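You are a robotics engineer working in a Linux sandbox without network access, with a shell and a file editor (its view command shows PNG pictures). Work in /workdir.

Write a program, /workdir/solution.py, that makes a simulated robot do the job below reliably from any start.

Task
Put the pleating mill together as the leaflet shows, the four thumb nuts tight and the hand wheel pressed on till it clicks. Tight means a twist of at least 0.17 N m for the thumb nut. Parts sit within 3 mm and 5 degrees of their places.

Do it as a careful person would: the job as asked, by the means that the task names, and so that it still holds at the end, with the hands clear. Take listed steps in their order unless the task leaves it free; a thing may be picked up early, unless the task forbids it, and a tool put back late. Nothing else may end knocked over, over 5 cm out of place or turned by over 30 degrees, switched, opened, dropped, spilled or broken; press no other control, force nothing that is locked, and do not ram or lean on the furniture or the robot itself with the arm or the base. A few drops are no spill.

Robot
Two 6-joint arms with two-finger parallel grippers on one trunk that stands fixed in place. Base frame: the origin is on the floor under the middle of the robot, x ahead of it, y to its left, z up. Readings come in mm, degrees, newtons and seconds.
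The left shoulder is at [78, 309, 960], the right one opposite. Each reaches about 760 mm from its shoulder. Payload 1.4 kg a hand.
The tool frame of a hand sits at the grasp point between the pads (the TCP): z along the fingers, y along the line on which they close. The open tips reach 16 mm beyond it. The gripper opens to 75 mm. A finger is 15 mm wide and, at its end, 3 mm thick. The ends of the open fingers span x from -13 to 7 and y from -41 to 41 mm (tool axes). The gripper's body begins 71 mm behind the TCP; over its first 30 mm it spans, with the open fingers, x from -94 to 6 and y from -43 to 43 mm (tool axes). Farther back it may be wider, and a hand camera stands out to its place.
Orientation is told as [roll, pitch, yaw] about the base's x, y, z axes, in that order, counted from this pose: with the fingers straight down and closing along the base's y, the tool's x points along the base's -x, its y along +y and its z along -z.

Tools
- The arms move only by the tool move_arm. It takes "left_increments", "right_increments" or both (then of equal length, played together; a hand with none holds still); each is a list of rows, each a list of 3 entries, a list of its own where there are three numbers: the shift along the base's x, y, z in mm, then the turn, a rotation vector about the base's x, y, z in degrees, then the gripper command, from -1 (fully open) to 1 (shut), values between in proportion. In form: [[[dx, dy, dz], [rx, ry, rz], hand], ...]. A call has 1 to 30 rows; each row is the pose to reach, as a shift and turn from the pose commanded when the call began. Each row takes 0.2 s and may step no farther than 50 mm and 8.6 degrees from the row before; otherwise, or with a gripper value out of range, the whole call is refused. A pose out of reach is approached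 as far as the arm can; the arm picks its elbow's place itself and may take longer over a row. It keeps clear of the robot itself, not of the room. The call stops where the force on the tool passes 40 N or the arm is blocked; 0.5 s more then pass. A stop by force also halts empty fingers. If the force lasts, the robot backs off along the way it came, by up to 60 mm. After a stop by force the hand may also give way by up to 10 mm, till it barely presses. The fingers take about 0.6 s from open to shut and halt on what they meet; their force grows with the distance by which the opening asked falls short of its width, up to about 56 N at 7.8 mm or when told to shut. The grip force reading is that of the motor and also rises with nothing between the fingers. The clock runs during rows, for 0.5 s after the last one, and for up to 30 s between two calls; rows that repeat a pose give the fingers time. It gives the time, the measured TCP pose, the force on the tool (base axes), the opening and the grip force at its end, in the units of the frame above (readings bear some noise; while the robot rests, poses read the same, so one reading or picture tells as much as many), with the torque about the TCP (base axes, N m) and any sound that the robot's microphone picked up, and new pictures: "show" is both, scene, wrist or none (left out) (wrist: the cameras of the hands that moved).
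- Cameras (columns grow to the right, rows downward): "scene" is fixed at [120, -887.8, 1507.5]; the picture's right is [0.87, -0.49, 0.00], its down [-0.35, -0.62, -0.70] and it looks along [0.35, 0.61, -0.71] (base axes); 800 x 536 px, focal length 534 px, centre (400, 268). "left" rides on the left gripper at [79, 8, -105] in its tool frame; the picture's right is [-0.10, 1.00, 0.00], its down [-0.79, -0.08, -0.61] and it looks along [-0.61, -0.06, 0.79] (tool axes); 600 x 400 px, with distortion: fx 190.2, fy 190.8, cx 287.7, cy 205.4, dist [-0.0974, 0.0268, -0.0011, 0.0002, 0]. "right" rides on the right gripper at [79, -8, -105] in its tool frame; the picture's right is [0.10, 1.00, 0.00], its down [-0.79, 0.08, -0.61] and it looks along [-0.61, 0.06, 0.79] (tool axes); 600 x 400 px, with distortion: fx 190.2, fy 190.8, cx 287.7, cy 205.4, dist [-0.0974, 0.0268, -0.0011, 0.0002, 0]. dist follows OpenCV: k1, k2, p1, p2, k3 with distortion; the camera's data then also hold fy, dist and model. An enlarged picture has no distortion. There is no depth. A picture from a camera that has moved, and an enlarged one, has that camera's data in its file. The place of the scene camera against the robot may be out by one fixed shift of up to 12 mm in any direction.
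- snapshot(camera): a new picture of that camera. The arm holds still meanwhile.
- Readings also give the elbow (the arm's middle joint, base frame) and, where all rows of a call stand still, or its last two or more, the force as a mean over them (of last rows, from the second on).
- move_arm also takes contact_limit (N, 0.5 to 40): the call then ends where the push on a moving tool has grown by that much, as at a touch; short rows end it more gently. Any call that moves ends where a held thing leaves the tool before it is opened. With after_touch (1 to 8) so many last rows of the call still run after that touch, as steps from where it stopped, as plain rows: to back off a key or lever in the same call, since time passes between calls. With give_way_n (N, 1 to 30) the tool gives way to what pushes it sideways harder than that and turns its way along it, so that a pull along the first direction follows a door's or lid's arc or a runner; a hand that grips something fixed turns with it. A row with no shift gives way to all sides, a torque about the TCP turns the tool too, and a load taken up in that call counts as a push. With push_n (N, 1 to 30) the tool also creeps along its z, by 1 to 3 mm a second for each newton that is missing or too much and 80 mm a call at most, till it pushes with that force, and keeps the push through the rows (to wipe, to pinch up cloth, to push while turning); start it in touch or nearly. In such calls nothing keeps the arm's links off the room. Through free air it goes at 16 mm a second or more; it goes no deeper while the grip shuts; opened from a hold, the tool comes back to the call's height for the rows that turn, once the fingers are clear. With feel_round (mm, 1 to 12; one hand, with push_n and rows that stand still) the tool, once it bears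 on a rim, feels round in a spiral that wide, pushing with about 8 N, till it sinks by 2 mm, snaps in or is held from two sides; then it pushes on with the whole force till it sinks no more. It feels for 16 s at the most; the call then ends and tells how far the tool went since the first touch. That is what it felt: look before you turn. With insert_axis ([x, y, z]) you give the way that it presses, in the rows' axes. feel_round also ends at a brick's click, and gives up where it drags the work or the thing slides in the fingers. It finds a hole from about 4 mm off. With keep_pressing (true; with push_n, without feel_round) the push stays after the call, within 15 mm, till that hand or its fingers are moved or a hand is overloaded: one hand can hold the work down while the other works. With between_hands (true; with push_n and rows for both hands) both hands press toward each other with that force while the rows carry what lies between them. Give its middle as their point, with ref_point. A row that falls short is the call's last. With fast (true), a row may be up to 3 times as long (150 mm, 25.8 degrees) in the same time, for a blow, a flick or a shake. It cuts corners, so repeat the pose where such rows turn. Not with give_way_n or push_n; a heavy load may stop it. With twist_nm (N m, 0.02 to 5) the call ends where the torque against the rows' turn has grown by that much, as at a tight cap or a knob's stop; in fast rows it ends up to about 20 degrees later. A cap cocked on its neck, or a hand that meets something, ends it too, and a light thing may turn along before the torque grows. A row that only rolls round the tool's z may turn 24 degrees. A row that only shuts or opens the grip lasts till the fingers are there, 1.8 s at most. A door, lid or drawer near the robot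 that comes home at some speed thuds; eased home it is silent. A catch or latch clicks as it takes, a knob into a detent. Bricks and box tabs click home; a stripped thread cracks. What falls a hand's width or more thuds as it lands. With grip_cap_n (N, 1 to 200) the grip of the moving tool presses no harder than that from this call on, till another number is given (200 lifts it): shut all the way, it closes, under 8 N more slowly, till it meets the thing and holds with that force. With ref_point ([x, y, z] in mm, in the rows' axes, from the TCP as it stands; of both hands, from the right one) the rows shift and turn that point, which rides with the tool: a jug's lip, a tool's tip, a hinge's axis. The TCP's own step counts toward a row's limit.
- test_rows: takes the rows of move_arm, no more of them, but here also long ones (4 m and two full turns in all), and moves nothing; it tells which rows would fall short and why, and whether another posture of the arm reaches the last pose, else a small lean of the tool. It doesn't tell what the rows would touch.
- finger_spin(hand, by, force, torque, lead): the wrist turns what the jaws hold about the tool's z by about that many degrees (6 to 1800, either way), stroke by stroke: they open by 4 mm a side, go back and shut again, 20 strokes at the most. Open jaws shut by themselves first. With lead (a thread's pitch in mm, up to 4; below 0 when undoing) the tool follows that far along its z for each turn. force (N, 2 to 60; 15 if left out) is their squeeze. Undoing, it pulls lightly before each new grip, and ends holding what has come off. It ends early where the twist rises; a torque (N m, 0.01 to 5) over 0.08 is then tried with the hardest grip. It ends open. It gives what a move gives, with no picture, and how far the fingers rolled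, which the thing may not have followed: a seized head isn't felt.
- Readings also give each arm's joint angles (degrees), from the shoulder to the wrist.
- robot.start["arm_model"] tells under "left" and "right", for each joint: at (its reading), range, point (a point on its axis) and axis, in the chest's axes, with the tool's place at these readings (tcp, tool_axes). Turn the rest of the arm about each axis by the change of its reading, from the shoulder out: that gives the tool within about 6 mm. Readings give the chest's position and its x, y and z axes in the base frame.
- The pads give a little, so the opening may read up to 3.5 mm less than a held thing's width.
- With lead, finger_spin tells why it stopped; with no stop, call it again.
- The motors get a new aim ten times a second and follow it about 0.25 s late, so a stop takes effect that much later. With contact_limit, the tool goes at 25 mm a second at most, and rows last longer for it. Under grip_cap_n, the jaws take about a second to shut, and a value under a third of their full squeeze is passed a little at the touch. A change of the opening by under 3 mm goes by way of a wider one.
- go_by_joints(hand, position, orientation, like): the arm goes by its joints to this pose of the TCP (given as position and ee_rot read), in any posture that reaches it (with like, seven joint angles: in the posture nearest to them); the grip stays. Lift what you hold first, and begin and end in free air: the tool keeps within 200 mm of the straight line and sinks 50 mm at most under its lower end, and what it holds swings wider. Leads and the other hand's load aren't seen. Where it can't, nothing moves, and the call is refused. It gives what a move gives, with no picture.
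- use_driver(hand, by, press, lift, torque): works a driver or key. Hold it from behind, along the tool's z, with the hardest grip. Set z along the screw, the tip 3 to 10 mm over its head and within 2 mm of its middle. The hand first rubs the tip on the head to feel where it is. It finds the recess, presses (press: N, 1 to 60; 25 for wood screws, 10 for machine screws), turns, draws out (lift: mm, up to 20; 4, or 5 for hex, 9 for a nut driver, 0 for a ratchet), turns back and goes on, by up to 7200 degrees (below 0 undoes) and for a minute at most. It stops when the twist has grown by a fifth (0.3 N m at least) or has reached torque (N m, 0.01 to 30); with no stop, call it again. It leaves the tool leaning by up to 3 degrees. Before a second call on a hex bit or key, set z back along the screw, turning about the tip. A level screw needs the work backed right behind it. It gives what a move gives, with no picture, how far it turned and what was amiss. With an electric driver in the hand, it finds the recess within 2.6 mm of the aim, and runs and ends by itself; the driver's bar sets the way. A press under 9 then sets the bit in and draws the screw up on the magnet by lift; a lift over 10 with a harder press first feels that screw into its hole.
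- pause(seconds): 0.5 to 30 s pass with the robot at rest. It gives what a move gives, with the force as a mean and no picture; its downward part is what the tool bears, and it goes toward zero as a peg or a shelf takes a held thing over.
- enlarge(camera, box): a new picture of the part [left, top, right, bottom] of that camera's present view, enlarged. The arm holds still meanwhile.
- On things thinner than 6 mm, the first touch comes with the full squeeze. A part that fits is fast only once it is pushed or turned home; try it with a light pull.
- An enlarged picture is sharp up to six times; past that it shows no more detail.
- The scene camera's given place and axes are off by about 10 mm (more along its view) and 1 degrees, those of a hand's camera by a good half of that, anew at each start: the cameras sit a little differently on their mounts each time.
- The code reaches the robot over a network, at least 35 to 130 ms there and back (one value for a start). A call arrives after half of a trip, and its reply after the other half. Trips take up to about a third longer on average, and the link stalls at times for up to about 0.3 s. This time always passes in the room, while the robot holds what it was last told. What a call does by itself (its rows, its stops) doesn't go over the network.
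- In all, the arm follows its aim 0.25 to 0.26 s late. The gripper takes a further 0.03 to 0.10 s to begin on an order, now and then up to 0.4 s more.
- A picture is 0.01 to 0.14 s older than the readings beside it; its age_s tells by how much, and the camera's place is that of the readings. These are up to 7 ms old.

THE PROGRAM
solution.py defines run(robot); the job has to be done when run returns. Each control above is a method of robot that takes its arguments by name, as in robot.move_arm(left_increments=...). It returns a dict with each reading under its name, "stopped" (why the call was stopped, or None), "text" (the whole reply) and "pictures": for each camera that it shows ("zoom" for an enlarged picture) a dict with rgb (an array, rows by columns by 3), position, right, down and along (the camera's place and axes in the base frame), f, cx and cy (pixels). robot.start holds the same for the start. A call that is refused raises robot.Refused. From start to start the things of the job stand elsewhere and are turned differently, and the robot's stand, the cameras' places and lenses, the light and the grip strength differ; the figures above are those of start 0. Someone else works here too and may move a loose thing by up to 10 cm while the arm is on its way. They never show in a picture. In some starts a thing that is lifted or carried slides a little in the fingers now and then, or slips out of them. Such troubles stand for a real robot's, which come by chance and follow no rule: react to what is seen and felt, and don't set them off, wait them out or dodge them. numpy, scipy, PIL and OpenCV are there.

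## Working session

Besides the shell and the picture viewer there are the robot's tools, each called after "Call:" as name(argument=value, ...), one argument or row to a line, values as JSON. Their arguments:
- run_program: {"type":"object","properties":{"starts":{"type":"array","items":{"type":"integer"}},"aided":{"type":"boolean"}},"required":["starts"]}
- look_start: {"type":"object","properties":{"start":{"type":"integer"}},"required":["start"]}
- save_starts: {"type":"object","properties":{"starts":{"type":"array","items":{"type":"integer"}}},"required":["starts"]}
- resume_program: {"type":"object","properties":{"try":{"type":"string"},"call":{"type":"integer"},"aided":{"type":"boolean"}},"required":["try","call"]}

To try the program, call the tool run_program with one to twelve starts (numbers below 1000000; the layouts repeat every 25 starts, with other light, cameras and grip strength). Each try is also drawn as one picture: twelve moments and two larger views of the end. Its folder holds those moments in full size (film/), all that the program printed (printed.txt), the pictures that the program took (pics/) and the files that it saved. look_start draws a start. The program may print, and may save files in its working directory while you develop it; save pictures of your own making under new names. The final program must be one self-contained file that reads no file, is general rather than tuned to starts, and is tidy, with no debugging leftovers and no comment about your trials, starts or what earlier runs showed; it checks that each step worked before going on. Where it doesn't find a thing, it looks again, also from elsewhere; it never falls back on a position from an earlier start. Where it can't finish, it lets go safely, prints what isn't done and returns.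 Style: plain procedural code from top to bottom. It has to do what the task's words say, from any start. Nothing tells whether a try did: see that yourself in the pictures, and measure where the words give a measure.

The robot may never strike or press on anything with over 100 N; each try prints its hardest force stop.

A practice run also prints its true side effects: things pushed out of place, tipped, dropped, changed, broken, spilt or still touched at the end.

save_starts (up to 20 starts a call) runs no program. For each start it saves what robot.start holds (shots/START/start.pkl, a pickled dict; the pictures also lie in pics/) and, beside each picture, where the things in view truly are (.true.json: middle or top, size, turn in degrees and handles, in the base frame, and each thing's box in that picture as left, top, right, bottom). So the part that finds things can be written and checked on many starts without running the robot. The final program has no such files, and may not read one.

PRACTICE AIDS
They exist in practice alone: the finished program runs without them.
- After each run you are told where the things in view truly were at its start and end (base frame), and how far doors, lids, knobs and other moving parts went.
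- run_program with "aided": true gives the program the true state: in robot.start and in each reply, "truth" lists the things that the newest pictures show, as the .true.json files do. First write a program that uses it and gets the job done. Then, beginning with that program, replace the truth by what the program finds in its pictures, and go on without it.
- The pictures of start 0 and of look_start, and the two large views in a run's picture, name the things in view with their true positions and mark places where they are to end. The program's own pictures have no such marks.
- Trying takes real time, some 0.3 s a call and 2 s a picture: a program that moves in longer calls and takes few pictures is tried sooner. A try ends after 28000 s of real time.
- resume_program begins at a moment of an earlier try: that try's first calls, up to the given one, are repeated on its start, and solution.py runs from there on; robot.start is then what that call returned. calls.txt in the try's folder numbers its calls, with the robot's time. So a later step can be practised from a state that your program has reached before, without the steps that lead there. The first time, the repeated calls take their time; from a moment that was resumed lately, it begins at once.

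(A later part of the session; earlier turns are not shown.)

```bash
cd /workdir && cat src/g_finding.py src/a_math.py; cat dev/hooks.py dev/x_repeat.py
```

```text
# ---------------------------------------------------------------- finding the parts
# A thing has a kind, a pose T and a state: loose, held, placed or fixed.

KINDS = {  # how many, colour, after how many degrees it looks the same again
    'rack': (1, 'wood', 360),
    'top plate': (1, 'red', 180),
    'spring': (4, 'blue', 0),
    'side guide': (2, 'green', 180),
    'pressure bar': (2, 'gold', 180),
    'feed block': (1, 'wood', 180),
    'tray': (1, 'white', 180),
    'thumb nut': (4, 'black', 0),
    'cheek': (2, 'grey', 180),
    'steel roller': (1, 'grey', 360),
    'brass roller': (1, 'gold', 180),
    'hand wheel': (1, 'black', 360),
}
ON_RACK = {'steel roller': (0, 0, 23), 'brass roller': (57.5, 0, 25), 'hand wheel': (-62, 0, 26.5)}
SURVEY = [('right', 490, -150, 24), ('right', 490, -440, 24), ('right', 400, -460, 10), ('right', 400, -130, 10),
          ('left', 400, 200, 10), ('left', 490, 150, 24), ('left', 490, 340, 24), ('left', 350, 330, 3), ('left', 350, 40, 3),
          ('right', 350, -290, 3), ('right', 540, -300, 32), ('right', 470, -580, 20), ('left', 520, 60, 32)]


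def solids(things):
    return [(SHAPES[thing['kind']], thing['T']) for thing in things]


def corners_of(thing):
    return apply(thing['T'], SHAPES[thing['kind']]['corners'])


def things_of(kind, *states):
    return [thing for thing in job['things'] if thing['kind'] == kind and (not states or thing['state'] in states)]


def others_than(*things):
    return [other for other in job['things'] if other['state'] != 'held' and all(other is not thing for thing in things)]


def missing_kinds():
    return [kind for kind in KINDS if len(things_of(kind)) < KINDS[kind][0]]


def silhouette(view, things, grow=0):
    mask = np.zeros(view['rgb'].shape[:2], np.uint8)
    for shape, T in things:
        for corners in shape['hulls']:
            points = apply(T, corners)
            if np.all((points - view['T'][:3, 3]) @ view['T'][:3, 2] > 10):
                cv2.fillConvexPoly(mask, cv2.convexHull(np.round(project(view, points) * 8).astype(np.int32)), 1, shift=3)
    return (cv2.dilate(mask, np.ones((2 * grow + 1,) * 2)) if grow else mask) > 0


def pixels_per_mm(view, p):
    return view['f'] / norm(p - view['T'][:3, 3])


def busy_mask(view):
    """Where there are edges, as opposed to the bare table."""
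    return np.clip(2.5 * cv2.blur(edge_strength(view)[0].max(0).clip(0), (5, 5)), 0, 1)


def likeness(view, kind, T, others):
    """How well the colours bear out that a part of this kind is at T: it fills its outline and ends there."""
    colour, part = KINDS[kind][1], [(SHAPES[kind], T)]
    mask, grow = colour_mask(view, colour), int(3 * pixels_per_mm(view, T[:3, 3])) + 2
    inside = silhouette(view, part) & ~silhouette(view, view['hand'] + [other for other in others if other[0] is not SHAPES['rack']], 2)
    around = silhouette(view, part, 2 * grow) & ~silhouette(view, part, grow)
    cover = mask[inside].mean() if inside.sum() > 30 else 0.6
    stray = (busy_mask(view) if colour == 'grey' else mask) * ~silhouette(view, view['hand'] + others, 2 * grow)
    spill = stray[around].mean() if around.any() else 0
    return min(cover / 0.6, 1) * (1 - spill)


def share_in_sight(view, shape, T, others):
    facing = ~hidden(view['T'][:3, 3], outline(view, shape['edges'], T)[0], [(shape, T)])
    return len(seen_edges(view, shape, T, others)) / max(facing.sum(), 1)


def spread_on_table(T, aside, around):
    """The stiffness of a fit that lets a part slide and turn on the table, but hardly rise or tip."""
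    R = np.kron(np.eye(2), T[:3, :3])
    return R.T @ np.diag(1 / np.square([aside, aside, 1, 0.3, 0.3, around])) @ R


def search(view, kind, T, reach, yaws, others):
    """The best pose of a part that is shifted along the table from T and turned by one of the yaws, and a score from 0 to 1."""
    shape, step = SHAPES[kind], max(reach / 7, 1.5)
    others = [other for other in others if norm(other[1][:2, 3] - T[:2, 3]) < 250]
    slack = int(np.clip(0.8 * step * pixels_per_mm(view, T[:3, 3]), 2, 7))
    poses = [pose(T[:3, 3], rz(yaw) @ T[:3, :3]) for yaw in yaws]
    T, _ = best_match(view, shape, poses, grid(span(reach, step), span(reach, step), [0]), others, slack)
    reaches = np.maximum(np.array([2.5, 2, 1.5, 1, 0.7, 0.5, 0.3]) * slack, 2)
    T, share, _ = fit_shape([view], shape, T, spread_on_table(T, 6, 8 if len(yaws) > 1 else 0.1), others, reaches)
    job['why'] = (share, share_in_sight(view, shape, T, others), likeness(view, kind, T, others))  # dev
    return T, share * min(share_in_sight(view, shape, T, others) / 0.6, 1) * likeness(view, kind, T, others)


def search_near(view, kind, T, others, reach=8):
    return search(view, kind, T, reach, span(reach, 4) if KINDS[kind][2] or lean_of(T) > 20 else [0], others)


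def candidates(view, kind, rest):
    """Where else a part of this kind may lie on the table as rest does, as (pose, score), the best first."""
    count, colour, period = KINDS[kind]
    others, size = solids(job['things']), np.ptp(apply(rest, SHAPES[kind]['corners']), axis=0)
    mask = colour_mask(view, colour) * ~silhouette(view, view['hand'] + others, 4) * (busy_mask(view) if colour == 'grey' else 1)
    places = peaks_on_plane(view, mask, TABLE + 0.6 * size[2], size.max() / 2, 0.12, 30)
    places = [p for p in places if 300 < p[0] < 770 and -700 < p[1] < 480][:count + (7 if colour == 'grey' else 2)]
    yaws = np.arange(0, max(period, 1), 10.0)
    found = [search(view, kind, shifted(rest, [p[0], p[1], TABLE]), 6 + size.max() / 5, yaws, others) for p in places]
    return sorted([one for one in found if one[1] > 0.22], key=lambda one: -one[1])


def look_at(hand, kind, T, around=14):
    corners = apply(T, SHAPES[kind]['corners'])
    return look(hand, box_corners(corners.min(0) - [around, around, 0], corners.max(0) + [around, around, 0]))


def is_taken(T):
    return any(norm(thing['T'][:3, 3] - T[:3, 3]) < 15 for thing in job['things'])


def confirm(hand, kind, T):
    """Takes a closer look at a candidate, and adds it to the things if it holds up."""
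    others = solids(job['things'])
    T, score = search_near(look_at(hand, kind, T, 28), kind, T, others, 5)
    say('confirm', kind, T[:3, 3], yaw_of(T), score, np.array(job['why']))  # dev
    if score > 0.36 and not is_taken(T):
        job['things'].append({'kind': kind, 'T': T, 'state': 'fixed' if kind == 'rack' else 'loose'})
        if kind == 'rack':
            job['things'] += [{'kind': name, 'T': T @ pose(p), 'state': 'loose'} for name, p in ON_RACK.items() if not things_of(name)]


def find_in_view(hand):
    view = look_wide(hand)
    for kind in missing_kinds():
        for T, score in candidates(view, kind, np.eye(4)) if kind not in ON_RACK else ():
            if kind in missing_kinds() and not is_taken(T):
                say('candidate', kind, T[:3, 3], score)  # dev
                confirm(hand, kind, T)


def survey():
    """Looks over the table till every part is found."""
    for hand, x, y, tilt in SURVEY:
        if missing_kinds():
            travel(hand, pose([x, y, 985], tool_turn(0, tilt)), FULL_OPENING)
            find_in_view(hand)
    return not missing_kinds()
import numpy as np
import cv2
from scipy.optimize import least_squares
from scipy.spatial import ConvexHull
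from scipy.spatial.transform import Rotation


# ---------------------------------------------------------------- poses (4 x 4, mm and degrees)

def turn(vector):
    return cv2.Rodrigues(np.radians(np.asarray(vector, float)))[0]


def turn_of(R):
    return np.degrees(Rotation.from_matrix(R[:3, :3]).as_rotvec())


def rx(angle):
    return turn([angle, 0, 0])


def ry(angle):
    return turn([0, angle, 0])


def rz(angle):
    return turn([0, 0, angle])


def pose(p=(0, 0, 0), R=None):
    T = np.eye(4)
    T[:3, 3] = p
    if R is not None:
        T[:3, :3] = R
    return T


def inv(T):
    return pose(-T[:3, :3].T @ T[:3, 3], T[:3, :3].T)


def apply(T, points):
    return np.asarray(points, float) @ T[:3, :3].T + T[:3, 3]


def shifted(T, d):
    return pose(T[:3, 3] + d, T[:3, :3])


def nudged(T, x):
    """T shifted by x[:3] and turned by x[3:], both in its own axes."""
    return T @ pose(x[:3], turn(x[3:]))


def offset(A, B):
    """The nudge that takes A to B."""
    D = inv(A) @ B
    return np.r_[D[:3, 3], turn_of(D)]


def norm(v):
    return np.linalg.norm(v, axis=-1)


def unit(v):
    return v / np.maximum(norm(v), 1e-9)[..., None]


def wrap(angle, period=360):
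    return (angle + period / 2) % period - period / 2


def yaw_of(T):
    return np.degrees(np.arctan2(T[1, 0] - T[0, 1], T[0, 0] + T[1, 1]))


def lean_of(T):
    return np.degrees(np.arccos(np.clip(T[2, 2], -1, 1)))


def box_corners(low, high):
    return np.array([[x, y, z] for x in (low[0], high[0]) for y in (low[1], high[1]) for z in (low[2], high[2])], float)




# ---- development hooks
import pickle, time, traceback, copy, base64, zlib
np.set_printoptions(precision=2, suppress=True, linewidth=200)
LOG = {'views': [], 'states': {}, 'calls': []}
_T0 = time.time()
_SAY = open('say.txt', 'w')
def say(*a):
    print('%4.0f c%d v%d' % (job['reply']['t'], len(LOG['calls']) + LOG.get('first', 0), len(LOG['views'])), *[('%.2f' % x if isinstance(x, (float, np.floating)) else x) for x in a], file=_SAY, flush=True)
def _slim(x):
    if isinstance(x, dict): return {k: _slim(v) for k, v in x.items() if k not in ('robot', 'last', 'pictures', 'tone', 'hsv', 'strength', 'hand', 'text', 'truth', 'arm_model') and not (k == 'rgb' and 'dist' not in x)}
    if isinstance(x, list): return [_slim(v) for v in x]
    return copy.deepcopy(x)
def mark(name):
    n = len(LOG['calls']) + LOG.get('first', 0)
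    slim = {h: dict({k: v for k, v in a.items() if k != 'skin'}, lens=dict(a['lens'], rgb=np.zeros((400, 600, 0), 'u1'))) for h, a in arms.items()}
    LOG['states'][n] = (name, pickle.dumps((slim, {k: (_slim(v) if k == 'reply' else v) for k, v in job.items() if k not in ('robot', 'last')})))
    say('MARK', name)
    pickle.dump(LOG, open('log.pkl', 'wb'))
class _Robot:
    def __init__(self, robot):
        self._r, self.start, self.Refused = robot, robot.start, robot.Refused
    def __getattr__(self, name):
        def call(**k):
            reply = getattr(self._r, name)(**k)
            LOG['calls'].append((name, {a: b for a, b in k.items() if 'increments' not in a}, _slim(reply), reply.get('text')))
            if name != 'enlarge' and (reply.get('stopped') or reply.get('sound') or reply.get('sounds')): say('!!', name, reply.get('stopped'), reply.get('sound'), reply.get('sounds'))
            return reply
        return call
_enlarged = enlarged
def enlarged(hand, box):
    v = _enlarged(hand, box)
    m = {k: v[k] for k in ('T', 'f', 'cx', 'cy', 'by', 'joints', 'opening', 'tool')}
    m.update(t=job['reply']['t'], n=len(LOG['views']), truth=job['last'].get('truth'), drift=v['drift'], things=copy.deepcopy(job.get('things', [])), held=copy.deepcopy(arms[hand]['held']), mill=job.get('mill'), fits=[])
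    LOG['views'].append(m); v['n'] = m['n']
    return v
_fit_shape = fit_shape
def fit_shape(views, shape, T, *a, **k):
    r = _fit_shape(views, shape, T, *a, **k)
    name = [n for n, s in SHAPES.items() if s is shape]
    for v in views:
        if name and 'n' in v: LOG['views'][v['n']]['fits'].append((name[0], r[0], r[1], T))
    return r
_run = run
def run(robot):
    robot = _Robot(robot)
    try:
        if 'RESUME' in globals():
            a, j = pickle.loads(zlib.decompress(base64.b64decode(RESUME[1])))
            arms.update(a); job.update(j); job['robot'] = robot; LOG['first'] = RESUME[0]
            resumed()
        else:
            _run(robot)
    except Exception:
        traceback.print_exc(); traceback.print_exc(file=_SAY)
    LOG.update(arms=arms, job={k: v for k, v in job.items() if k not in ('robot', 'reply', 'last')})
    pickle.dump(LOG, open('log.pkl', 'wb'))
    print('wall %.0f cpu %.0f views %d' % (time.time() - _T0, time.process_time(), len(LOG['views'])))
    _SAY.close()
def resumed():
    hand='right'; arms[hand]['bias']=np.eye(4)
    plan=plan_step('steel roller',pose((0,0,23.7))); pick(plan)
    rng=np.random.default_rng(0)
    for goal in (shifted(plan['tools'][1],[0,0,60]), pose([530,-140,880],tool_turn(0,20))):
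        travel(hand,goal); qg=joints_for(hand,goal)[0]
        dq=joints_for(hand,shifted(goal,[0,0,7]))[0]-qg
        say('goal',qg,dq)
        for name,pre,n,ramp in (('a',dq+[.55,0,0,0,.5,.5],3,2),('b',np.sign(dq+.1)*np.maximum(abs(dq),.8),5,3),('c',np.sign(dq+.1)*np.maximum(abs(dq),.8),2,2),('d',np.sign(dq+.1)*np.maximum(abs(dq),1.3),8,3)):
            for k in range(4):
                move(hand,[nudged(goal,rng.normal(0,1,6)*[1.5,1.5,1.5,.5,.5,.5])],pressing=True)
                above=chain(hand,qg+pre)[0]
                follow(hand,straight(aimed_pose(hand),above)+[above]+[between(above,goal,s) for s in eased(n,ramp)],pressing=True)
                q1=arms[hand]['read']; e1=tool_pose(hand)[:3,3]-goal[:3,3]
                if k==0: wait(0.5); say('  creep',arms[hand]['read']-q1)
                say(name,q1-motor_joints(hand,goal),e1)
```

```bash
cd /workdir && cat src/d_vision.py src/c_shapes.py
```

```text
# ---------------------------------------------------------------- fitting shapes to pictures
# A view is a picture without distortion: rgb, tone (what edges are sought in), T (camera pose), f, cx, cy.

def make_view(rgb, T, f, cx, cy):
    tone = cv2.GaussianBlur(np.sqrt(rgb.astype(np.float32) + 12) * 16, (0, 0), 0.7)
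    return {'rgb': rgb, 'tone': tone, 'T': T, 'f': f, 'cx': cx, 'cy': cy}


def project(view, points):
    c = apply(inv(view['T']), points)
    return c[..., :2] / np.maximum(c[..., 2:], 1) * view['f'] + [view['cx'] - 0.5, view['cy'] - 0.5]


def rays(view, pixels):
    xy = (np.asarray(pixels, float) - [view['cx'] - 0.5, view['cy'] - 0.5]) / view['f']
    return np.concatenate([xy, np.ones_like(xy[..., :1])], -1) @ view['T'][:3, :3].T


def on_plane(view, pixels, height):
    d, eye = rays(view, pixels), view['T'][:3, 3]
    return eye + d * ((height - eye[2]) / np.minimum(d[..., 2:], -1e-3))


def in_picture(view, pixels, margin=3):
    height, width = view['rgb'].shape[:2]
    return np.all((pixels > margin) & (pixels < [width - 1 - margin, height - 1 - margin]), -1)


def sample(image, pixels):
    pixels = np.ascontiguousarray(pixels, np.float32)
    return cv2.remap(image, pixels, None, cv2.INTER_LINEAR, borderMode=cv2.BORDER_REPLICATE)


def hidden(eye, points, things, grow=-0.35):
    """Which points a solid of things, a list of (shape, pose), hides from the eye."""
    result = np.zeros(len(points), bool)
    for shape, T in things:
        if not shape['solids']:
            continue
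        back = inv(T)
        start, path = apply(back, eye), (points - eye) @ T[:3, :3]
        middle = shape['corners'].mean(0)
        along = np.clip(path @ (middle - start) / norm(path) ** 2, 0, 1)
        near = np.flatnonzero(norm(start + path * along[:, None] - middle) < norm(shape['corners'] - middle).max() + 3)
        for planes in shape['solids'] if len(near) else ():
            depth = planes[:, :3] @ start + planes[:, 3] - grow
            rate = path[near] @ planes[:, :3].T
            cross = -depth / np.where(np.abs(rate) < 1e-9, 1e-9, rate)
            enter = np.where(rate < -1e-9, cross, 0).max(1)
            leave = np.where(rate >= -1e-9, cross, 1).min(1)
            result[near] |= np.maximum(enter, 0) < np.minimum(leave, 1)
    return result


def outline(view, edges, T):
    """The edge samples in space as this view sees them, their pixels and the picture's normals there."""
    points, tangents, radius = apply(T, edges[:, :3]), edges[:, 3:6] @ T[:3, :3].T, edges[:, 6:7]
    to_eye = view['T'][:3, 3] - points
    to_eye -= tangents * np.sum(to_eye * tangents, 1, keepdims=True)
    share = np.clip(np.abs(radius) / np.maximum(norm(to_eye), 1e-6)[:, None], 0, 1)
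    to_eye = unit(to_eye)
    points = points + radius * np.sqrt(1 - share ** 2) * np.cross(tangents, to_eye) + np.abs(radius) * share * to_eye
    pixels = project(view, points)
    along = unit(project(view, points + 0.2 * tangents) - pixels)
    return points, pixels, np.c_[-along[:, 1], along[:, 0]]


def seen_edges(view, shape, T, others=()):
    points, pixels, _ = outline(view, shape['edges'], T)
    eye = view['T'][:3, 3]
    keep = np.flatnonzero(in_picture(view, pixels) & ((points - eye) @ view['T'][:3, 2] > 15))
    keep = keep[~hidden(eye, points[keep], [(shape, T)] + list(others))]
    if 'hand' in view:
        keep = keep[~hidden(eye, points[keep], view['hand'], 0.6)]
    return keep


def edge_profiles(view, pixels, normals, reach):
    """Edge strength across each sample, in steps of half a pixel."""
    steps = np.arange(-reach - 1, reach + 1.01, 0.5)
    grid = pixels[:, None] + steps[None, :, None] * normals[:, None]
    side = np.c_[normals[:, 1], -normals[:, 0]][:, None] * 1.2
    tone = (sample(view['tone'], grid - side) + sample(view['tone'], grid) + sample(view['tone'], grid + side)) / 3
    return steps[1:-1], norm(tone[:, 2:] - tone[:, :-2])


def find_edges(view, pixels, normals, reach):
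    """How far along its normal the likeliest edge lies from each sample, and how sure that is."""
    steps, g = edge_profiles(view, pixels, normals, np.ceil(reach))
    inner = g[:, 1:-1]
    peaks = (inner >= g[:, :-2]) & (inner > g[:, 2:])
    merit = peaks * inner / (inner + 25) * np.exp(-(steps[1:-1] / (0.8 * reach)) ** 2)
    k, rows = merit.argmax(1) + 1, np.arange(len(g))
    before, top, after = g[rows, k - 1], g[rows, k], g[rows, k + 1]
    fine = np.clip(0.5 * (before - after) / np.minimum(before - 2 * top + after, -1e-6), -0.5, 0.5)
    return steps[k] + 0.5 * fine, (merit.max(1) > 0) * top ** 2 / (top ** 2 + 64)


def pixel_rates(view, points, normals, T):
    """Pixels along the normal for each mm and degree by which the pose T is nudged."""
    c = apply(inv(view['T']), points)
    by_point = np.c_[normals, -np.sum(normals * c[:, :2], 1) / c[:, 2]] * (view['f'] / c[:, 2:])
    by_point = by_point @ view['T'][:3, :3].T @ T[:3, :3]
    return np.c_[by_point, np.radians(np.cross(apply(inv(T), points), by_point))]


def fit_shape(views, shape, T, spread, others=(), reaches=(8, 6, 4, 3, 2, 2, 2), prior=None):
    """The pose that lays the shape's edges on the pictures' edges; it is expected within spread of prior.

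    Gives the pose, the share of the visible samples that lie on an edge, and their number."""
    prior = T if prior is None else prior
    shapes = shape if isinstance(shape, list) else [shape] * len(views)
    stiffness = np.diag(1 / np.square(spread)) if np.ndim(spread) == 1 else spread
    share, count = 0.0, 0
    for k, reach in enumerate(reaches):
        if k % 3 == 0:
            edges = [one['edges'][seen_edges(view, one, T, others)] for view, one in zip(views, shapes)]
        rates, gaps, sure = [], [], []
        for view, part in zip(views, edges):
            if len(part):
                points, pixels, normals = outline(view, part, T)
                gap, weight = find_edges(view, pixels, normals, reach)
                rates.append(pixel_rates(view, points, normals, T))
                gaps.append(gap)
                sure.append(weight)
        if not rates:
            return T, 0.0, 0
        rates, gaps, sure = np.vstack(rates), np.concatenate(gaps), np.concatenate(sure)
        step, pull = np.zeros(6), offset(T, prior)
        for scale in (0.6, 0.4, 0.3, 0.25):
            weight = 0.6 * sure / (1 + ((gaps - rates @ step) / (scale * reach)) ** 2) ** 2
            step = np.linalg.solve(rates.T @ (rates * weight[:, None]) + stiffness, rates.T @ (weight * gaps) + stiffness @ pull)
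        T = nudged(T, step)
        share, count = np.mean(sure * np.exp(-(gaps - rates @ step) ** 2 / 1.5)), len(gaps)
    return T, share, count


def edge_strength(view):
    """For each pixel, how surely an edge of each of 8 directions passes there."""
    if 'strength' not in view:
        gx, gy = (cv2.Sobel(view['tone'], cv2.CV_32F, *d, scale=0.125) for d in ((1, 0), (0, 1)))
        a, b, c = (gx * gx).sum(2), (gx * gy).sum(2), (gy * gy).sum(2)
        size, angle = a + c, 0.5 * np.arctan2(2 * b, a - c)
        around = cv2.blur(size / (size + 50), (15, 15))
        layers = [size / (size + 50) * np.cos(angle - k * np.pi / 8) ** 8 - 0.3 * around for k in range(8)]
        view['strength'] = {0: np.array(layers, np.float32)}
    return view['strength']


def match_poses(view, shape, T, moves, others=(), slack=1, limit=140):
    """How well the shape's edges match if T is shifted by each of moves (base axes)."""
    strength = edge_strength(view)
    if slack not in strength:
        disc = cv2.getStructuringElement(cv2.MORPH_ELLIPSE, (2 * slack + 1,) * 2)
        strength[slack] = np.array([cv2.blur(cv2.dilate(layer, disc), (slack + 1 | 1,) * 2) for layer in strength[0]])
    edges = shape['edges'][seen_edges(view, shape, T, others)]
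    if len(edges) < 8:
        return np.zeros(len(moves))
    edges = edges[np.linspace(0, len(edges) - 1, min(limit, len(edges))).astype(int)]
    points, _, normals = outline(view, edges, T)
    layer = np.round(np.arctan2(normals[:, 1], normals[:, 0]) * 8 / np.pi).astype(int) % 8
    pixels = project(view, points[None] + moves[:, None])
    inside = in_picture(view, pixels, 0)
    u, v = np.where(inside[..., None], np.round(pixels), 0).astype(int).transpose(2, 0, 1)
    return (strength[slack][layer, v, u] * inside).mean(1)


def grid(*ranges):
    return np.stack(np.meshgrid(*ranges, indexing='ij'), -1).reshape(-1, len(ranges))


def span(half, step):
    n = int(np.ceil(half / step))
    return np.arange(-n, n + 1) * float(step)


# ---------------------------------------------------------------- shapes
# A shape has edge samples (point, tangent, radius: a radius other than 0 stands for the outline of a
# cylinder round that point) and convex solids, which hide edges and which the hand must keep clear of.

def new_shape():
    return {'edges': np.zeros((0, 7)), 'solids': [], 'hulls': [], 'corners': np.zeros((0, 3))}


def add_line(shape, a, b, radius=0.0, gap=3.0):
    a, b = np.array(a, float), np.array(b, float)
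    n = max(1, int(round(norm(b - a) / gap)))
    points = a + (b - a) * ((np.arange(n) + 0.5) / n)[:, None]
    for r in {radius, -radius}:
        rows = np.c_[points, np.tile(unit(b - a), (n, 1)), np.full(n, r)]
        shape['edges'] = np.vstack([shape['edges'], rows])


def ring(centre, radius, n, axis=2):
    a = (np.arange(n) + 0.5) * 2 * np.pi / n
    return np.array(centre, float) + radius * np.roll(np.c_[np.cos(a), np.sin(a), 0 * a], axis - 2, 1)


def add_circle(shape, centre, radius, axis=2, gap=2.2):
    n = max(8, int(round(2 * np.pi * radius / gap)))
    points = ring(centre, radius, n, axis)
    tangents = np.cross(np.eye(3)[axis], points - centre) / radius
    shape['edges'] = np.vstack([shape['edges'], np.c_[points, tangents, np.zeros(n)]])


def add_solid(shape, points):
    hull = ConvexHull(points)
    shape['solids'].append(np.unique(np.round(hull.equations, 5), axis=0))
    shape['hulls'].append(np.asarray(points, float)[hull.vertices])
    shape['corners'] = np.vstack(shape['hulls'])


def add_loop(shape, points, radius=0.0, gap=3.0):
    for a, b in zip(points, np.roll(points, -1, 0)):
        add_line(shape, a, b, radius, gap)


def rectangle(x0, x1, y0, y1, z):
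    return np.array([[x0, y0, z], [x1, y0, z], [x1, y1, z], [x0, y1, z]], float)


def add_box(shape, low, high, gap=3.0):
    bottom, top = (rectangle(low[0], high[0], low[1], high[1], z) for z in (low[2], high[2]))
    add_loop(shape, bottom, gap=gap)
    add_loop(shape, top, gap=gap)
    for a, b in zip(bottom, top):
        add_line(shape, a, b, gap=gap)
    add_solid(shape, box_corners(low, high))


def add_rod(shape, start, length, radius, axis=2, ends=(0, 1), gap=3.0):
    start = np.array(start, float)
    tips = [start, start + length * np.eye(3)[axis]]
    add_line(shape, tips[0], tips[1], radius, gap)
    for k in ends:
        add_circle(shape, tips[k], radius, axis)
    add_solid(shape, np.vstack([ring(p, radius, 8 if radius < 6 else 14, axis) for p in tips]))
```

```bash
cd /workdir && cat src/e_parts.py src/f_calibration.py
```

```text
# ---------------------------------------------------------------- the parts and the hand
# The mill's frame lies on the base plate amid the four posts: x toward the tray, y to the left, z up.
# A part's frame lies in the middle of its underside (a roller's or the wheel's on its axis), turned as in the mill.

TABLE = 720.0
BASE_TOP = TABLE + 11.0
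POST_TOP = 102.0
POSTS = [(26, 43), (26, -43), (-26, 43), (-26, -43)]


def base_shape():
    shape = new_shape()
    for z in (-2, -9):
        add_loop(shape, rectangle(-82, 82, -62, 62, z), 2.0, gap=6)
    add_solid(shape, np.vstack([box_corners([a - 84, b - 64, c - 11], [84 - a, 64 - b, -c]) for a, b, c in 1.4 - 1.4 * np.eye(3)]))
    for x, y in POSTS:
        add_circle(shape, [73 * np.sign(x), 53 * np.sign(y), 0.5], 3.95)
        add_rod(shape, [x, y, 0], POST_TOP - 1.3, 4.0, ends=(), gap=4)
        add_circle(shape, [x, y, POST_TOP], 2.9)
        pin = [-44 + 14 * np.sign(x), 23 * np.sign(y)]
        add_rod(shape, pin + [0], 44.5, 2.5, ends=(), gap=4)
        add_circle(shape, pin + [45.7], 1.7)
    return shape


def block_shape(low, high, gap=3.0):
    shape = new_shape()
    add_box(shape, low, high, gap)
    return shape


def drilled_shape(size, holes, radius):
    shape = block_shape([-size[0] / 2, -size[1] / 2, 0], [size[0] / 2, size[1] / 2, size[2]])
    for x, y in holes:
        for z in (0, size[2]):
            add_circle(shape, [x, y, z], radius)
    return shape


def cheek_shape():
    shape = new_shape()
    half = [(5.4, 18.7), (5.4, 45.5), (7.4, 45.5), (7.4, 55.5), (9.4, 58), (35, 58), (35, 0)]
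    profile = np.array(half + [(-x, z) for x, z in half[::-1]])
    for y in (-9, 9):
        add_loop(shape, np.c_[profile[:, 0], np.full(len(profile), y), profile[:, 1]])
    for x, z in profile:
        add_line(shape, [x, -9, z], [x, 9, z])
    add_solid(shape, box_corners([-35, -9, 0], [35, 9, 18.7]))
    for side in (-1, 1):
        add_solid(shape, box_corners([5.4 * side, -9, 0], [35 * side, 9, 45.5]))
        add_solid(shape, [[side * x, y, z] for x, z in half[3:] + [(7.4, 0)] for y in (-9, 9)])
        for z in (0, 58):
            add_circle(shape, [26 * side, 0, z], 4.5)
    return shape


def roller_shape(journals):
    shape = new_shape()
    add_rod(shape, [0, -31.6, 0], 63.2, 12.8, axis=1, ends=())
    for y in (-33, 33):
        add_circle(shape, [0, y, 0], 10.5, axis=1)
    for start, end, radius in journals:
        add_rod(shape, [0, start, 0], end - start, radius, axis=1, ends=(1,), gap=2)
    return shape


def rounded(a, b, radius, z):
    corners = [(a - radius, b - radius), (radius - a, b - radius), (radius - a, radius - b), (a - radius, radius - b)]
    return np.array([[x + radius * np.cos(t), y + radius * np.sin(t), z]
                     for k, (x, y) in enumerate(corners) for t in (k + np.linspace(0, 1, 4)) * np.pi / 2])


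def tray_shape():
    shape = new_shape()
    top, bottom = rounded(25, 27.5, 4.5, 21.3), rounded(24.7, 27.2, 4.5, 0.7)
    for loop in (top, bottom, rounded(22.3, 24.8, 2.5, 21.3)):
        add_loop(shape, loop)
    add_solid(shape, np.vstack([top, bottom]))
    for x, y in grid([-20.4, 20.4], [-22.9, 22.9]):
        add_line(shape, [x, y, 3], [x, y, 19], 4.5)
    return shape


def plate_shape():
    shape = drilled_shape((74, 108, 4.2), POSTS, 4.75)
    add_rod(shape, [0, 0, 4.2], 19.8, 7.6, gap=2)
    return shape


def spring_shape():
    shape = new_shape()
    add_rod(shape, [0, 0, 0], 20, 7.6, gap=1.5)
    for z in (0, 20):
        add_circle(shape, [0, 0, z], 4.35, gap=1.5)
    return shape


def nut_shape():
    shape = new_shape()
    add_rod(shape, [0, 0, 5], 11, 11.7, gap=1.5)
    add_rod(shape, [0, 0, 0], 5, 7.7, ends=(0,), gap=1.5)
    for z in (0, 16):
        add_circle(shape, [0, 0, z], 4.0, gap=1.5)
    return shape


def wheel_shape():
    shape = new_shape()
    add_rod(shape, [0, -9, 0], 18, 20.5, axis=1, gap=2)
    add_circle(shape, [0, 9, 0], 4.5, axis=1)
    return shape


def rack_shape():
    shape = new_shape()
    add_box(shape, [-86, -55.5, 0], [78, 55.5, 6], gap=4)
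    for y in (-46.5, 37):
        add_box(shape, [-18, y, 6], [78, y + 9.5, 24], gap=4)
    for x in (-80, -44):
        add_solid(shape, box_corners([x, -8.5, 6], [x + 4.5, 8.5, 12]))
    return shape


FINGER_BACK = np.array([[-6.33, 0.04, 15], [-10.32, 0.11, 11], [-17.49, 0.09, 3], [-23.57, 0.42, -4], [-39.79, 1.54, -22],
                        [-47.77, 2.07, -31]])
FINGER_RIDGE = np.array([[5.39, 2.77, 15], [5.28, 4.28, 7], [5.31, 5.54, 0], [5.02, 6.9, -7], [5.88, 8.03, -14],
                         [5.52, 11.84, -22], [5.65, 20.55, -43]])
FINGER_TIP = np.array([[4.63, 0.67, 16], [5.09, 1.66, 16]])
FINGER_CUTS = [(16, -5.5, 0, 2.4, 2.4), (-20, -37.5, 1.4, 7.5, 10.7), (-32, -48.5, 2.1, 9.5, 16), (-45, -65, 3, 11, 21.6),
               (-56, -101, 5, 14, 24.5), (-72, -103, 5, 15, 25)]


def finger_outline(opening):
    """The edges of both fingers that the hand's camera sees well, in the tool's frame."""
    shape = new_shape()
    for side in (-1, 1):
        for line in (FINGER_BACK, FINGER_RIDGE, FINGER_TIP):
            points = (line + [0, opening / 2, 0]) * [1, side, 1]
            for a, b in zip(points[:-1], points[1:]):
                add_line(shape, a, b, gap=min(1.7, norm(b - a) / 3))
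    return shape


def finger_shape(side):
    """One finger with its pad at y = 0; each cut gives z, the back edge's x, its inner and outer y, and the ridge's y."""
    shape = new_shape()
    cuts = [np.array([[6, 0, z], [x, inner, z], [x, outer, z], [6, ridge, z]]) * [1, side, 1] for z, x, inner, outer, ridge in FINGER_CUTS]
    add_loop(shape, cuts[0], gap=4)
    for lower, upper in zip(cuts[:-1], cuts[1:]):
        add_solid(shape, np.vstack([lower, upper]))
        for a, b in zip(lower, upper):
            add_line(shape, a, b, gap=4)
    add_loop(shape, cuts[-1], gap=6)
    return shape


def palm_shape(hand):
    """The gripper's body, the wrist and the camera on its stalk."""
    shape, y = new_shape(), 8 * SIDE[hand]
    add_box(shape, [-94, -43, -92], [6, 43, -71], gap=7)
    add_rod(shape, [-44, 0, -200], 108, 32, gap=8)
    add_box(shape, [-15, y - 7, -134], [75, y + 7, -120], gap=7)
    add_box(shape, [72, y - 13, -138], [104, y + 13, -106], gap=7)
    return shape


SHAPES = {
    'base': base_shape(),
    'rack': rack_shape(),
    'cheek': cheek_shape(),
    'steel roller': roller_shape([(33, 53, 5.0), (-33, -57, 5.0), (-57, -68, 3.9)]),
    'brass roller': roller_shape([(33, 53, 6.5), (-33, -53, 6.5)]),
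    'feed block': drilled_shape((55.6, 58, 36), grid([-14, 14], [-23, 23]), 3.0),
    'side guide': drilled_shape((46, 12, 16), [(-14, 0), (14, 0)], 3.0),
    'tray': tray_shape(),
    'pressure bar': drilled_shape((70, 18, 12), [(-26, 0), (26, 0)], 4.75),
    'spring': spring_shape(),
    'top plate': plate_shape(),
    'thumb nut': nut_shape(),
    'hand wheel': wheel_shape(),
}
FINGERS = {side: finger_shape(side) for side in (-1, 1)}
GRIPPER_BODY = block_shape([-94, -43, -92], [6, 43, -67])
PALMS = {hand: palm_shape(hand) for hand in HANDS}


def finger_things(T, opening):
    return [(FINGERS[side], T @ pose([0, side * opening / 2, 0])) for side in (-1, 1)]


def hand_things(hand, T, opening):
    return finger_things(T, opening) + [(PALMS[hand], T)]
# ---------------------------------------------------------------- pictures

def camera_mount(hand, errors=None):
    """The camera's pose in the tool's frame."""
    return nudged(np.eye(4), (arms[hand]['errors'] if errors is None else errors)[10:16]) @ arms[hand]['mount']


def refresh(view):
    """Places a view by the present calibration."""
    tool = true_pose(view['by'], view['joints'])
    view.update(tool=tool, T=tool @ camera_mount(view['by']), hand=finger_things(tool, view['opening']) + [(GRIPPER_BODY, tool)])
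    return view


def enlarged(hand, box):
    reply = job['robot'].enlarge(camera=hand, box=[int(round(edge)) for edge in box])
    job['last'] = reply  # dev
    picture, arm = reply['pictures']['zoom'], arms[hand]
    view = make_view(picture['rgb'], None, picture['f'], picture['cx'], picture['cy'])
    drift = distance(picture_pose(picture) @ inv(arm['mount']), chain(hand, arm['read'])[0])[0]
    view.update(by=hand, joints=arm['read'], opening=opening_of(hand), drift=drift)
    return refresh(view)


def steady_view(hand, box):
    view = enlarged(hand, box)
    if view['drift'] > 2.5:
        say('drift', view['drift'])  # dev
        wait(0.8)
        view = enlarged(hand, box)
    return view


def look(hand, points, margin=6):
    """An enlarged picture from the hand's camera that shows these points."""
    lens = arms[hand]['lens']
    c = apply(inv(tool_pose(hand) @ camera_mount(hand)), points)
    xy = np.clip(c[:, :2] / np.maximum(c[:, 2:], 5), -1.5, 1.5)
    r2 = np.sum(xy ** 2, 1, keepdims=True)
    pixels = xy * (1 + lens['dist'][0] * r2 + lens['dist'][1] * r2 ** 2) * lens['f'] + [lens['cx'], lens['cy']]
    size = np.array(lens['rgb'].shape[1::-1], float)
    half = size / 2 * np.clip(np.max((np.ptp(pixels, axis=0) + 2 * margin) / size), 1 / 6, 0.62)
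    middle = np.clip((pixels.min(0) + pixels.max(0)) / 2, half, size - half)
    return steady_view(hand, np.r_[middle - half, middle + half])


def look_wide(hand):
    """The part of the camera's view that lies before the finger tips."""
    lens = arms[hand]['lens']
    return steady_view(hand, np.array([-0.79, -1, 0.79, 0.05]) * lens['f'] + [lens['cx'], lens['cy']] * 2)


def colour_mask(view, colour):
    """How much each pixel is of this colour, with the table taken as grey."""
    if 'hsv' not in view:
        rgb = cv2.GaussianBlur(view['rgb'].astype(np.float32), (0, 0), 0.8) + 2
        few = rgb[::6, ::6].reshape(-1, 3)
        plain = few[(np.ptp(few, axis=1) < 0.27 * few.max(1)) & (few.max(1) > 75)]
        view['hsv'] = cv2.cvtColor(rgb / np.float32(np.median(plain, 0) if len(plain) > 50 else 150), cv2.COLOR_RGB2HSV)
    hue, saturation, value = view['hsv'].transpose(2, 0, 1)
    if colour in HUES:
        middle, spread, least = HUES[colour]
        return np.clip(1.5 - np.abs(wrap(hue - middle)) / spread, 0, 1) * np.clip((saturation - least) / 0.12 + 0.5, 0, 1)
    low, high = GREYS[colour]
    level = np.clip(np.minimum(value - low, high - value) / 0.1 + 0.5, 0, 1)
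    return level * np.clip(((0.33 if colour == 'black' else 0.2) - saturation) / 0.1 + 0.5, 0, 1)


HUES = {'red': (357, 13, 0.35), 'wood': (25, 11, 0.28), 'gold': (42, 13, 0.38), 'green': (140, 28, 0.3), 'blue': (220, 22, 0.4)}
GREYS = {'black': (-1, 0.56), 'grey': (0.45, 9), 'white': (1.1, 9)}


def mask_view(view, mask):
    """The view with a mask in place of its picture."""
    plain = make_view(np.dstack([mask * 255] * 3).astype(np.uint8), view['T'], view['f'], view['cx'], view['cy'])
    return dict(plain, hand=view['hand'])


def peaks_on_plane(view, mask, height, radius, least, count):
    """The places at this height round which the mask is densest."""
    xs, ys = np.arange(240, 800, 2.0), np.arange(-800, 560, 2.0)
    points = grid(xs, ys, [height])
    pixels = project(view, points)
    inside = in_picture(view, pixels, 0) & ((points - view['T'][:3, 3]) @ view['T'][:3, 2] > 20)
    plane = sample(mask.astype(np.float32), pixels.reshape(len(xs), len(ys), 2)) * inside.reshape(len(xs), len(ys))
    plane = cv2.GaussianBlur(plane, (0, 0), radius / 3)
    tops = np.flatnonzero((plane >= cv2.dilate(plane, np.ones((int(radius) | 1,) * 2))) & (plane > least))
    return points[tops[np.argsort(-plane.ravel()[tops])[:count]]]


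def best_match(view, shape, poses, moves, others=(), slack=2):
    """Of the poses, each shifted by each of the moves, the one that matches best, and its score."""
    scores = np.array([match_poses(view, shape, T, moves, others, slack) for T in poses])
    k, m = np.unravel_index(scores.argmax(), scores.shape)
    return shifted(poses[k], moves[m]), scores[k, m]


# ---------------------------------------------------------------- calibration

USUAL_ERRORS = np.r_[-0.4, -0.4, 0.6, 0, 0, 0, 0.04, -0.02, 0.4, 0.1, 0.6, np.zeros(8)]
ERROR_SPREAD = np.r_[0.7, 0.6, 0.6, 3.5, 3, 3, 0.03, 0.05, 0.2, 0.4, 0.6, 0.3, 0.4, 0.12, 0.12, 0.15, 3, 2, 2]


def fit_camera_mount(views):
    """How the camera sits against its given place, from pictures of the fingers at several openings."""
    views = [dict(view, T=arms[view['by']]['mount'], hand=[]) for view in views]
    shapes = [finger_outline(view['opening']) for view in views]
    T = np.eye(4)
    for reach, step, slack in ((16, 1.6, 4), (3, 0.6, 1)):
        moves = grid(*[span(reach, step)] * 3)
        scores = sum(match_poses(view, shape, T, moves, slack=slack, limit=40) for view, shape in zip(views, shapes))
        T = shifted(T, moves[scores.argmax()])
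    T, share, _ = fit_shape(views, shapes, T, [8, 8, 8, 0.5, 0.5, 0.5], reaches=(8, 6, 5, 5, 4, 4, 3, 3, 2.5, 2, 2, 2))
    return offset(T, np.eye(4)), share


def find_base(view, guesses, yaws):
    """The base near one of the guessed places, in a view that may be some degrees off."""
    red = cv2.morphologyEx(colour_mask(view, 'red'), cv2.MORPH_CLOSE, np.ones((9, 9)))
    red = mask_view(view, cv2.morphologyEx(red, cv2.MORPH_OPEN, np.ones((13, 13))))
    shape = SHAPES['base']
    rim = dict(shape, edges=shape['edges'][shape['edges'][:, 2] < -1])
    best, score = None, 0
    for p in guesses:
        T, _ = best_match(red, rim, [pose(p, rz(yaw)) for yaw in yaws], grid(span(42, 3.5), span(42, 3.5), [0]), slack=5)
        T = fit_shape([red], rim, T, [20, 20, 20, 4, 4, 5], reaches=(20, 15, 12, 10, 8, 6, 4))[0]
        for reaches in ((14, 12, 10, 8, 6, 4, 3, 3, 2, 2), (6, 5, 4, 3, 3, 2, 2)):
            fitted, share, count = fit_shape([view], shape, T, [20, 20, 20, 5, 5, 5], reaches=reaches)
            if share * min(count / 330, 1) > score:
                best, score = fitted, share * min(count / 330, 1)
        if score > 0.55:
            break
    return best, score


def red_places(view):
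    return list(peaks_on_plane(view, colour_mask(view, 'red'), BASE_TOP, 60, 0.3, 3))


def calibrate():
    """The errors of both arms and the mill's place that best explain all sightings of the base."""
    hands = [hand for hand in HANDS if any(sighting[0] == hand for sighting in job['sightings'])]
    spread = np.concatenate([[200, 200, 50]] + [ERROR_SPREAD for _ in hands])
    place = [*job['mill'][:2, 3], yaw_of(job['mill'])]
    prior = np.concatenate([place] + [USUAL_ERRORS + np.r_[np.zeros(10), arms[hand]['mount error'], 0, 0, 0] for hand in hands])

    def misses(x):
        mill, rows = pose([x[0], x[1], BASE_TOP], rz(x[2])), []
        for hand, errors in zip(hands, x[3:].reshape(-1, 19)):
            mount, shift = camera_mount(hand, errors), shift_of(hand, errors)
            rows += [offset(mill, shifted(chain(hand, bent(hand, q, errors))[0], shift) @ mount @ seen) / np.repeat([0.6, 0.14], 3)
                     for by, q, seen in job['sightings'] if by == hand]
        return np.r_[np.ravel(rows), (x - prior) / spread]

    start = np.concatenate([place] + [arms[hand]['errors'] for hand in hands])
    result = least_squares(misses, start, x_scale=spread, loss='soft_l1', f_scale=2.5, ftol=1e-4, max_nfev=15)
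    job['mill'] = pose([result.x[0], result.x[1], BASE_TOP], rz(result.x[2]))
    for hand, errors in zip(hands, result.x[3:].reshape(-1, 19)):
        arms[hand].update(errors=errors, shift=shift_of(hand, errors))
    job['misses'] = result.fun[:-len(start)].reshape(-1, 6)  # dev


def note_sighting(view, T):
    job['sightings'].append((view['by'], view['joints'], inv(view['T']) @ T))
    calibrate()


def viewpoints(hand, target, ranges, tilts=(0, 12, 24, 36)):
    """Tool poses well within reach from which the target lies before the finger tips, at one of these ranges."""
    poses = []
    for yaw, tilt, side, reach in grid([-60, -30, 0, 30, 60], tilts, [-18, 0, 18], ranges):
        R = rz(bearing(hand, target)) @ rx(side) @ ry(-tilt) @ rz(yaw) @ DOWN
        poses.append(pose(target - R @ (arms[hand]['mount'][:3, 3] + ry(-17) @ [0, 0, reach]), R))
    poses = np.array(poses)
    return poses[(room_to_move(hand, poses) > 22) & (poses[:, 2, 3] > BASE_TOP + POST_TOP + 60)]


def calibrate_arm(hand, wanted):
    """Looks at the base from postures that differ as much as they can."""
    used, good = [], 0
    while good < wanted and len(used) < 2 * wanted:
        poses = viewpoints(hand, job['mill'][:3, 3], (285, 340))
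        joints = joints_for(hand, poses)[0]
        if used:
            k = np.argmax(np.min([norm((joints - q) * [2, 1, 1, 1, 1, 0.5]) for q in used], 0))
        else:
            k = np.argmin(norm(joints - np.median(joints, 0)))
        used.append(joints[k])
        move(hand, [poses[k]], opening=FULL_OPENING)
        wait(0.5)
        view = look(hand, apply(job['mill'], SHAPES['base']['corners']), 6 if good > 1 else 22)
        T, share = find_base(view, [job['mill'][:3, 3]] + red_places(view), yaw_of(job['mill']) + span(9, 3))
        say('sighting', hand, share, offset(job['mill'], T))  # dev
        if share > 0.42:
            note_sighting(view, T)
            good += 1
    return good >= 3
```

```bash
cd /workdir; ls runs runs/017*; cat runs/017*/say.txt | tail -50; tail -5 runs/017*/calls.txt | cut -c1-600
```

```text
runs:
001_start0
003_start0
004_start0
005_start0
006_start0
006_start1
006_start10
006_start11
006_start2
006_start3
006_start4
006_start5
006_start6
006_start7
006_start8
006_start9
007_start1
007_start11
007_start4
007_start9
008_start1
009_start1
010_start1
010_start10
010_start4
010_start7
011_start4
012_start25
012_start26
012_start27
012_start28
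012_start29
012_start30
012_start31
012_start32
012_start33
012_start34
012_start35
012_start36
013_start36
014_start36
015_start27
016_start27
017_start27

runs/017_start27:
calls.txt
film
film.png
log.pkl
pics
printed.txt
say.txt
solution.py
 231 c147 v1 recheck steel roller [-0.57 -4.75 -0.22 -0.01  0.    0.06] 0.51 [0.53 0.81 0.96]
 231 c147 v1 recheck brass roller [-2.24 -4.45 -0.07 -0.01  0.    0.27] 0.48 [0.48 0.83 1.  ]
 231 c147 v1 recheck hand wheel [-1.72 -4.87 -0.4   0.04 -0.   -2.89] 0.54 [0.54 0.99 1.  ]
 234 c149 v2 recheck steel roller [-0.21 -0.61  0.33  0.    0.    0.18] 0.49 [0.51 0.85 0.97]
 238 c151 v2 at grasp [ 1.27  0.04  0.02  0.16 -0.11  0.04] [-10.8, 1.7, 1.9]
 240 c152 v2 shut 24.70 52.00
 241 c154 v3 drift 2.54
 242 c156 v4 held [ 0.35  0.09 -1.53 -0.01 -0.68 -0.1 ] 0.42
 247 c157 v4 goal [ 18.55  33.36  97.7   29.38  88.14 -72.02] [ 0.   -0.69 -0.66  1.34  0.    0.  ]
 252 c160 v4   creep [-0.03 -0.01 -0.02  0.02 -0.01 -0.03]
 252 c160 v4 a [ 0.09  0.15 -0.07 -0.06  0.2   0.25] [ 0.1   0.23 -0.67]
 255 c162 v4 a [ 0.15 -0.04  0.44 -0.77  0.3   0.21] [ 0.23  0.42 -0.93]
 258 c164 v4 a [ 0.18 -0.04  0.27 -0.47  0.41  0.3 ] [ 0.02  0.32 -0.32]
 261 c166 v4 a [ 0.01 -0.    0.26 -0.24  0.1  -0.01] [-0.51 -0.44 -0.96]
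 265 c169 v4   creep [ 0.    0.08 -0.14  0.16  0.01  0.09]
 265 c169 v4 b [ 0.12  0.11  0.58 -0.71  0.39  0.12] [-0.9  -0.45 -2.69]
 269 c171 v4 b [ 0.29 -0.12  0.8  -0.89  0.58  0.46] [-1.47  0.24 -1.83]
 273 c173 v4 b [ 0.06 -0.28  0.71 -0.67  0.4   0.28] [-1.   -1.03 -0.52]
 276 c175 v4 b [-0.    0.14  0.29 -0.22  0.15  0.26] [-1.23 -0.82 -2.23]
 280 c178 v4   creep [0. 0. 0. 0. 0. 0.]
 280 c178 v4 c [ 0.25 -0.05  0.28 -0.48  0.46  0.68] [-0.27  0.72 -0.32]
 283 c180 v4 c [ 0.09 -0.04  0.44 -0.49  0.21  0.47] [-0.9  -0.14 -1.28]
 286 c182 v4 c [ 0.24 -0.03  0.37 -0.54  0.6   0.5 ] [-0.38  0.12 -0.73]
 289 c184 v4 c [ 0.06  0.28  0.25 -0.42  0.16  0.23] [-0.61 -0.15 -2.85]
 294 c187 v4   creep [ 0.    0.01  0.01 -0.02  0.    0.  ]
 294 c187 v4 d [-0.04  0.14 -0.   -0.02  0.13  0.13] [-0.12 -0.74 -0.95]
 298 c189 v4 d [-0.08  0.19  0.38 -0.31  0.3   0.12] [-1.14 -1.91 -2.85]
 303 c191 v4 d [ 0.3  -0.04  0.3  -0.4   0.5   0.6 ] [-0.77  0.82 -0.61]
 307 c193 v4 d [ 0.12 -0.21  1.05 -1.11  0.26  0.18] [-1.6  -0.33 -2.31]
 312 c194 v4 goal [19.4  45.04 64.46 51.55 96.52 18.31] [ 0.   -0.17 -1.29  1.47  0.    0.  ]
 317 c197 v4   creep [0. 0. 0. 0. 0. 0.]
 317 c197 v4 a [ 0.09 -0.38  0.46  0.02  0.39 -0.09] [-1.5  -1.04  0.85]
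 320 c199 v4 a [ 0.16 -0.42  0.21  0.18  0.62  0.34] [-0.98 -0.57  2.32]
 323 c201 v4 a [ 0.08 -0.49  0.47 -0.12  0.24  0.33] [-0.98 -0.15  1.75]
 326 c203 v4 a [ 0.11 -0.14  0.25  0.01  0.39  0.39] [-0.88 -0.26 -0.04]
 331 c206 v4   creep [0. 0. 0. 0. 0. 0.]
 331 c206 v4 b [ 0.18 -0.62  0.84 -0.28  0.5   0.53] [-1.88 -0.25  1.04]
 334 c208 v4 b [ 0.22 -1.06  1.33 -0.64  0.5   0.25] [-2.19 -0.15  2.5 ]
 338 c210 v4 b [ 0.17 -0.51  1.04 -0.28  0.5   0.28] [-2.89 -0.82 -0.83]
 342 c212 v4 b [ 0.01 -0.5   0.55 -0.06  0.39 -0.18] [-1.22 -1.74  1.43]
 345 c215 v4   creep [ 0.02 -0.1   0.14 -0.12  0.07  0.1 ]
 345 c215 v4 c [ 0.26 -0.34  0.14  0.11  0.43  0.32] [-0.96  0.91  2.03]
 348 c217 v4 c [ 0.02 -0.61  0.4   0.07  0.28  0.19] [-1.1  -0.94  2.94]
 351 c219 v4 c [-0.   -0.58  0.68 -0.13  0.31  0.09] [-1.51 -1.43  1.45]
 354 c221 v4 c [ 0.07 -0.92  1.09 -0.44  0.17  0.31] [-2.   -0.43  2.35]
 360 c224 v4   creep [ 0.01  0.01 -0.02  0.01  0.    0.01]
 360 c224 v4 d [-0.07 -0.54  0.41  0.01 -0.    0.01] [-1.01 -0.93  2.37]
 364 c226 v4 d [ 0.17 -0.64  0.7  -0.18  0.63  0.52] [-1.48 -0.56  1.91]
 368 c228 v4 d [-0.09 -0.47  0.35  0.    0.31  0.27] [-0.41 -1.74  2.14]
 372 c230 v4 d [ 0.03 -0.61  1.22 -0.28  0.42  0.16] [-3.22 -2.09 -0.91]
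226 363.9 s move_arm
227 364.7 s move_arm
228 368.2 s move_arm
229 369.0 s move_arm
230 372.4 s move_arm
```

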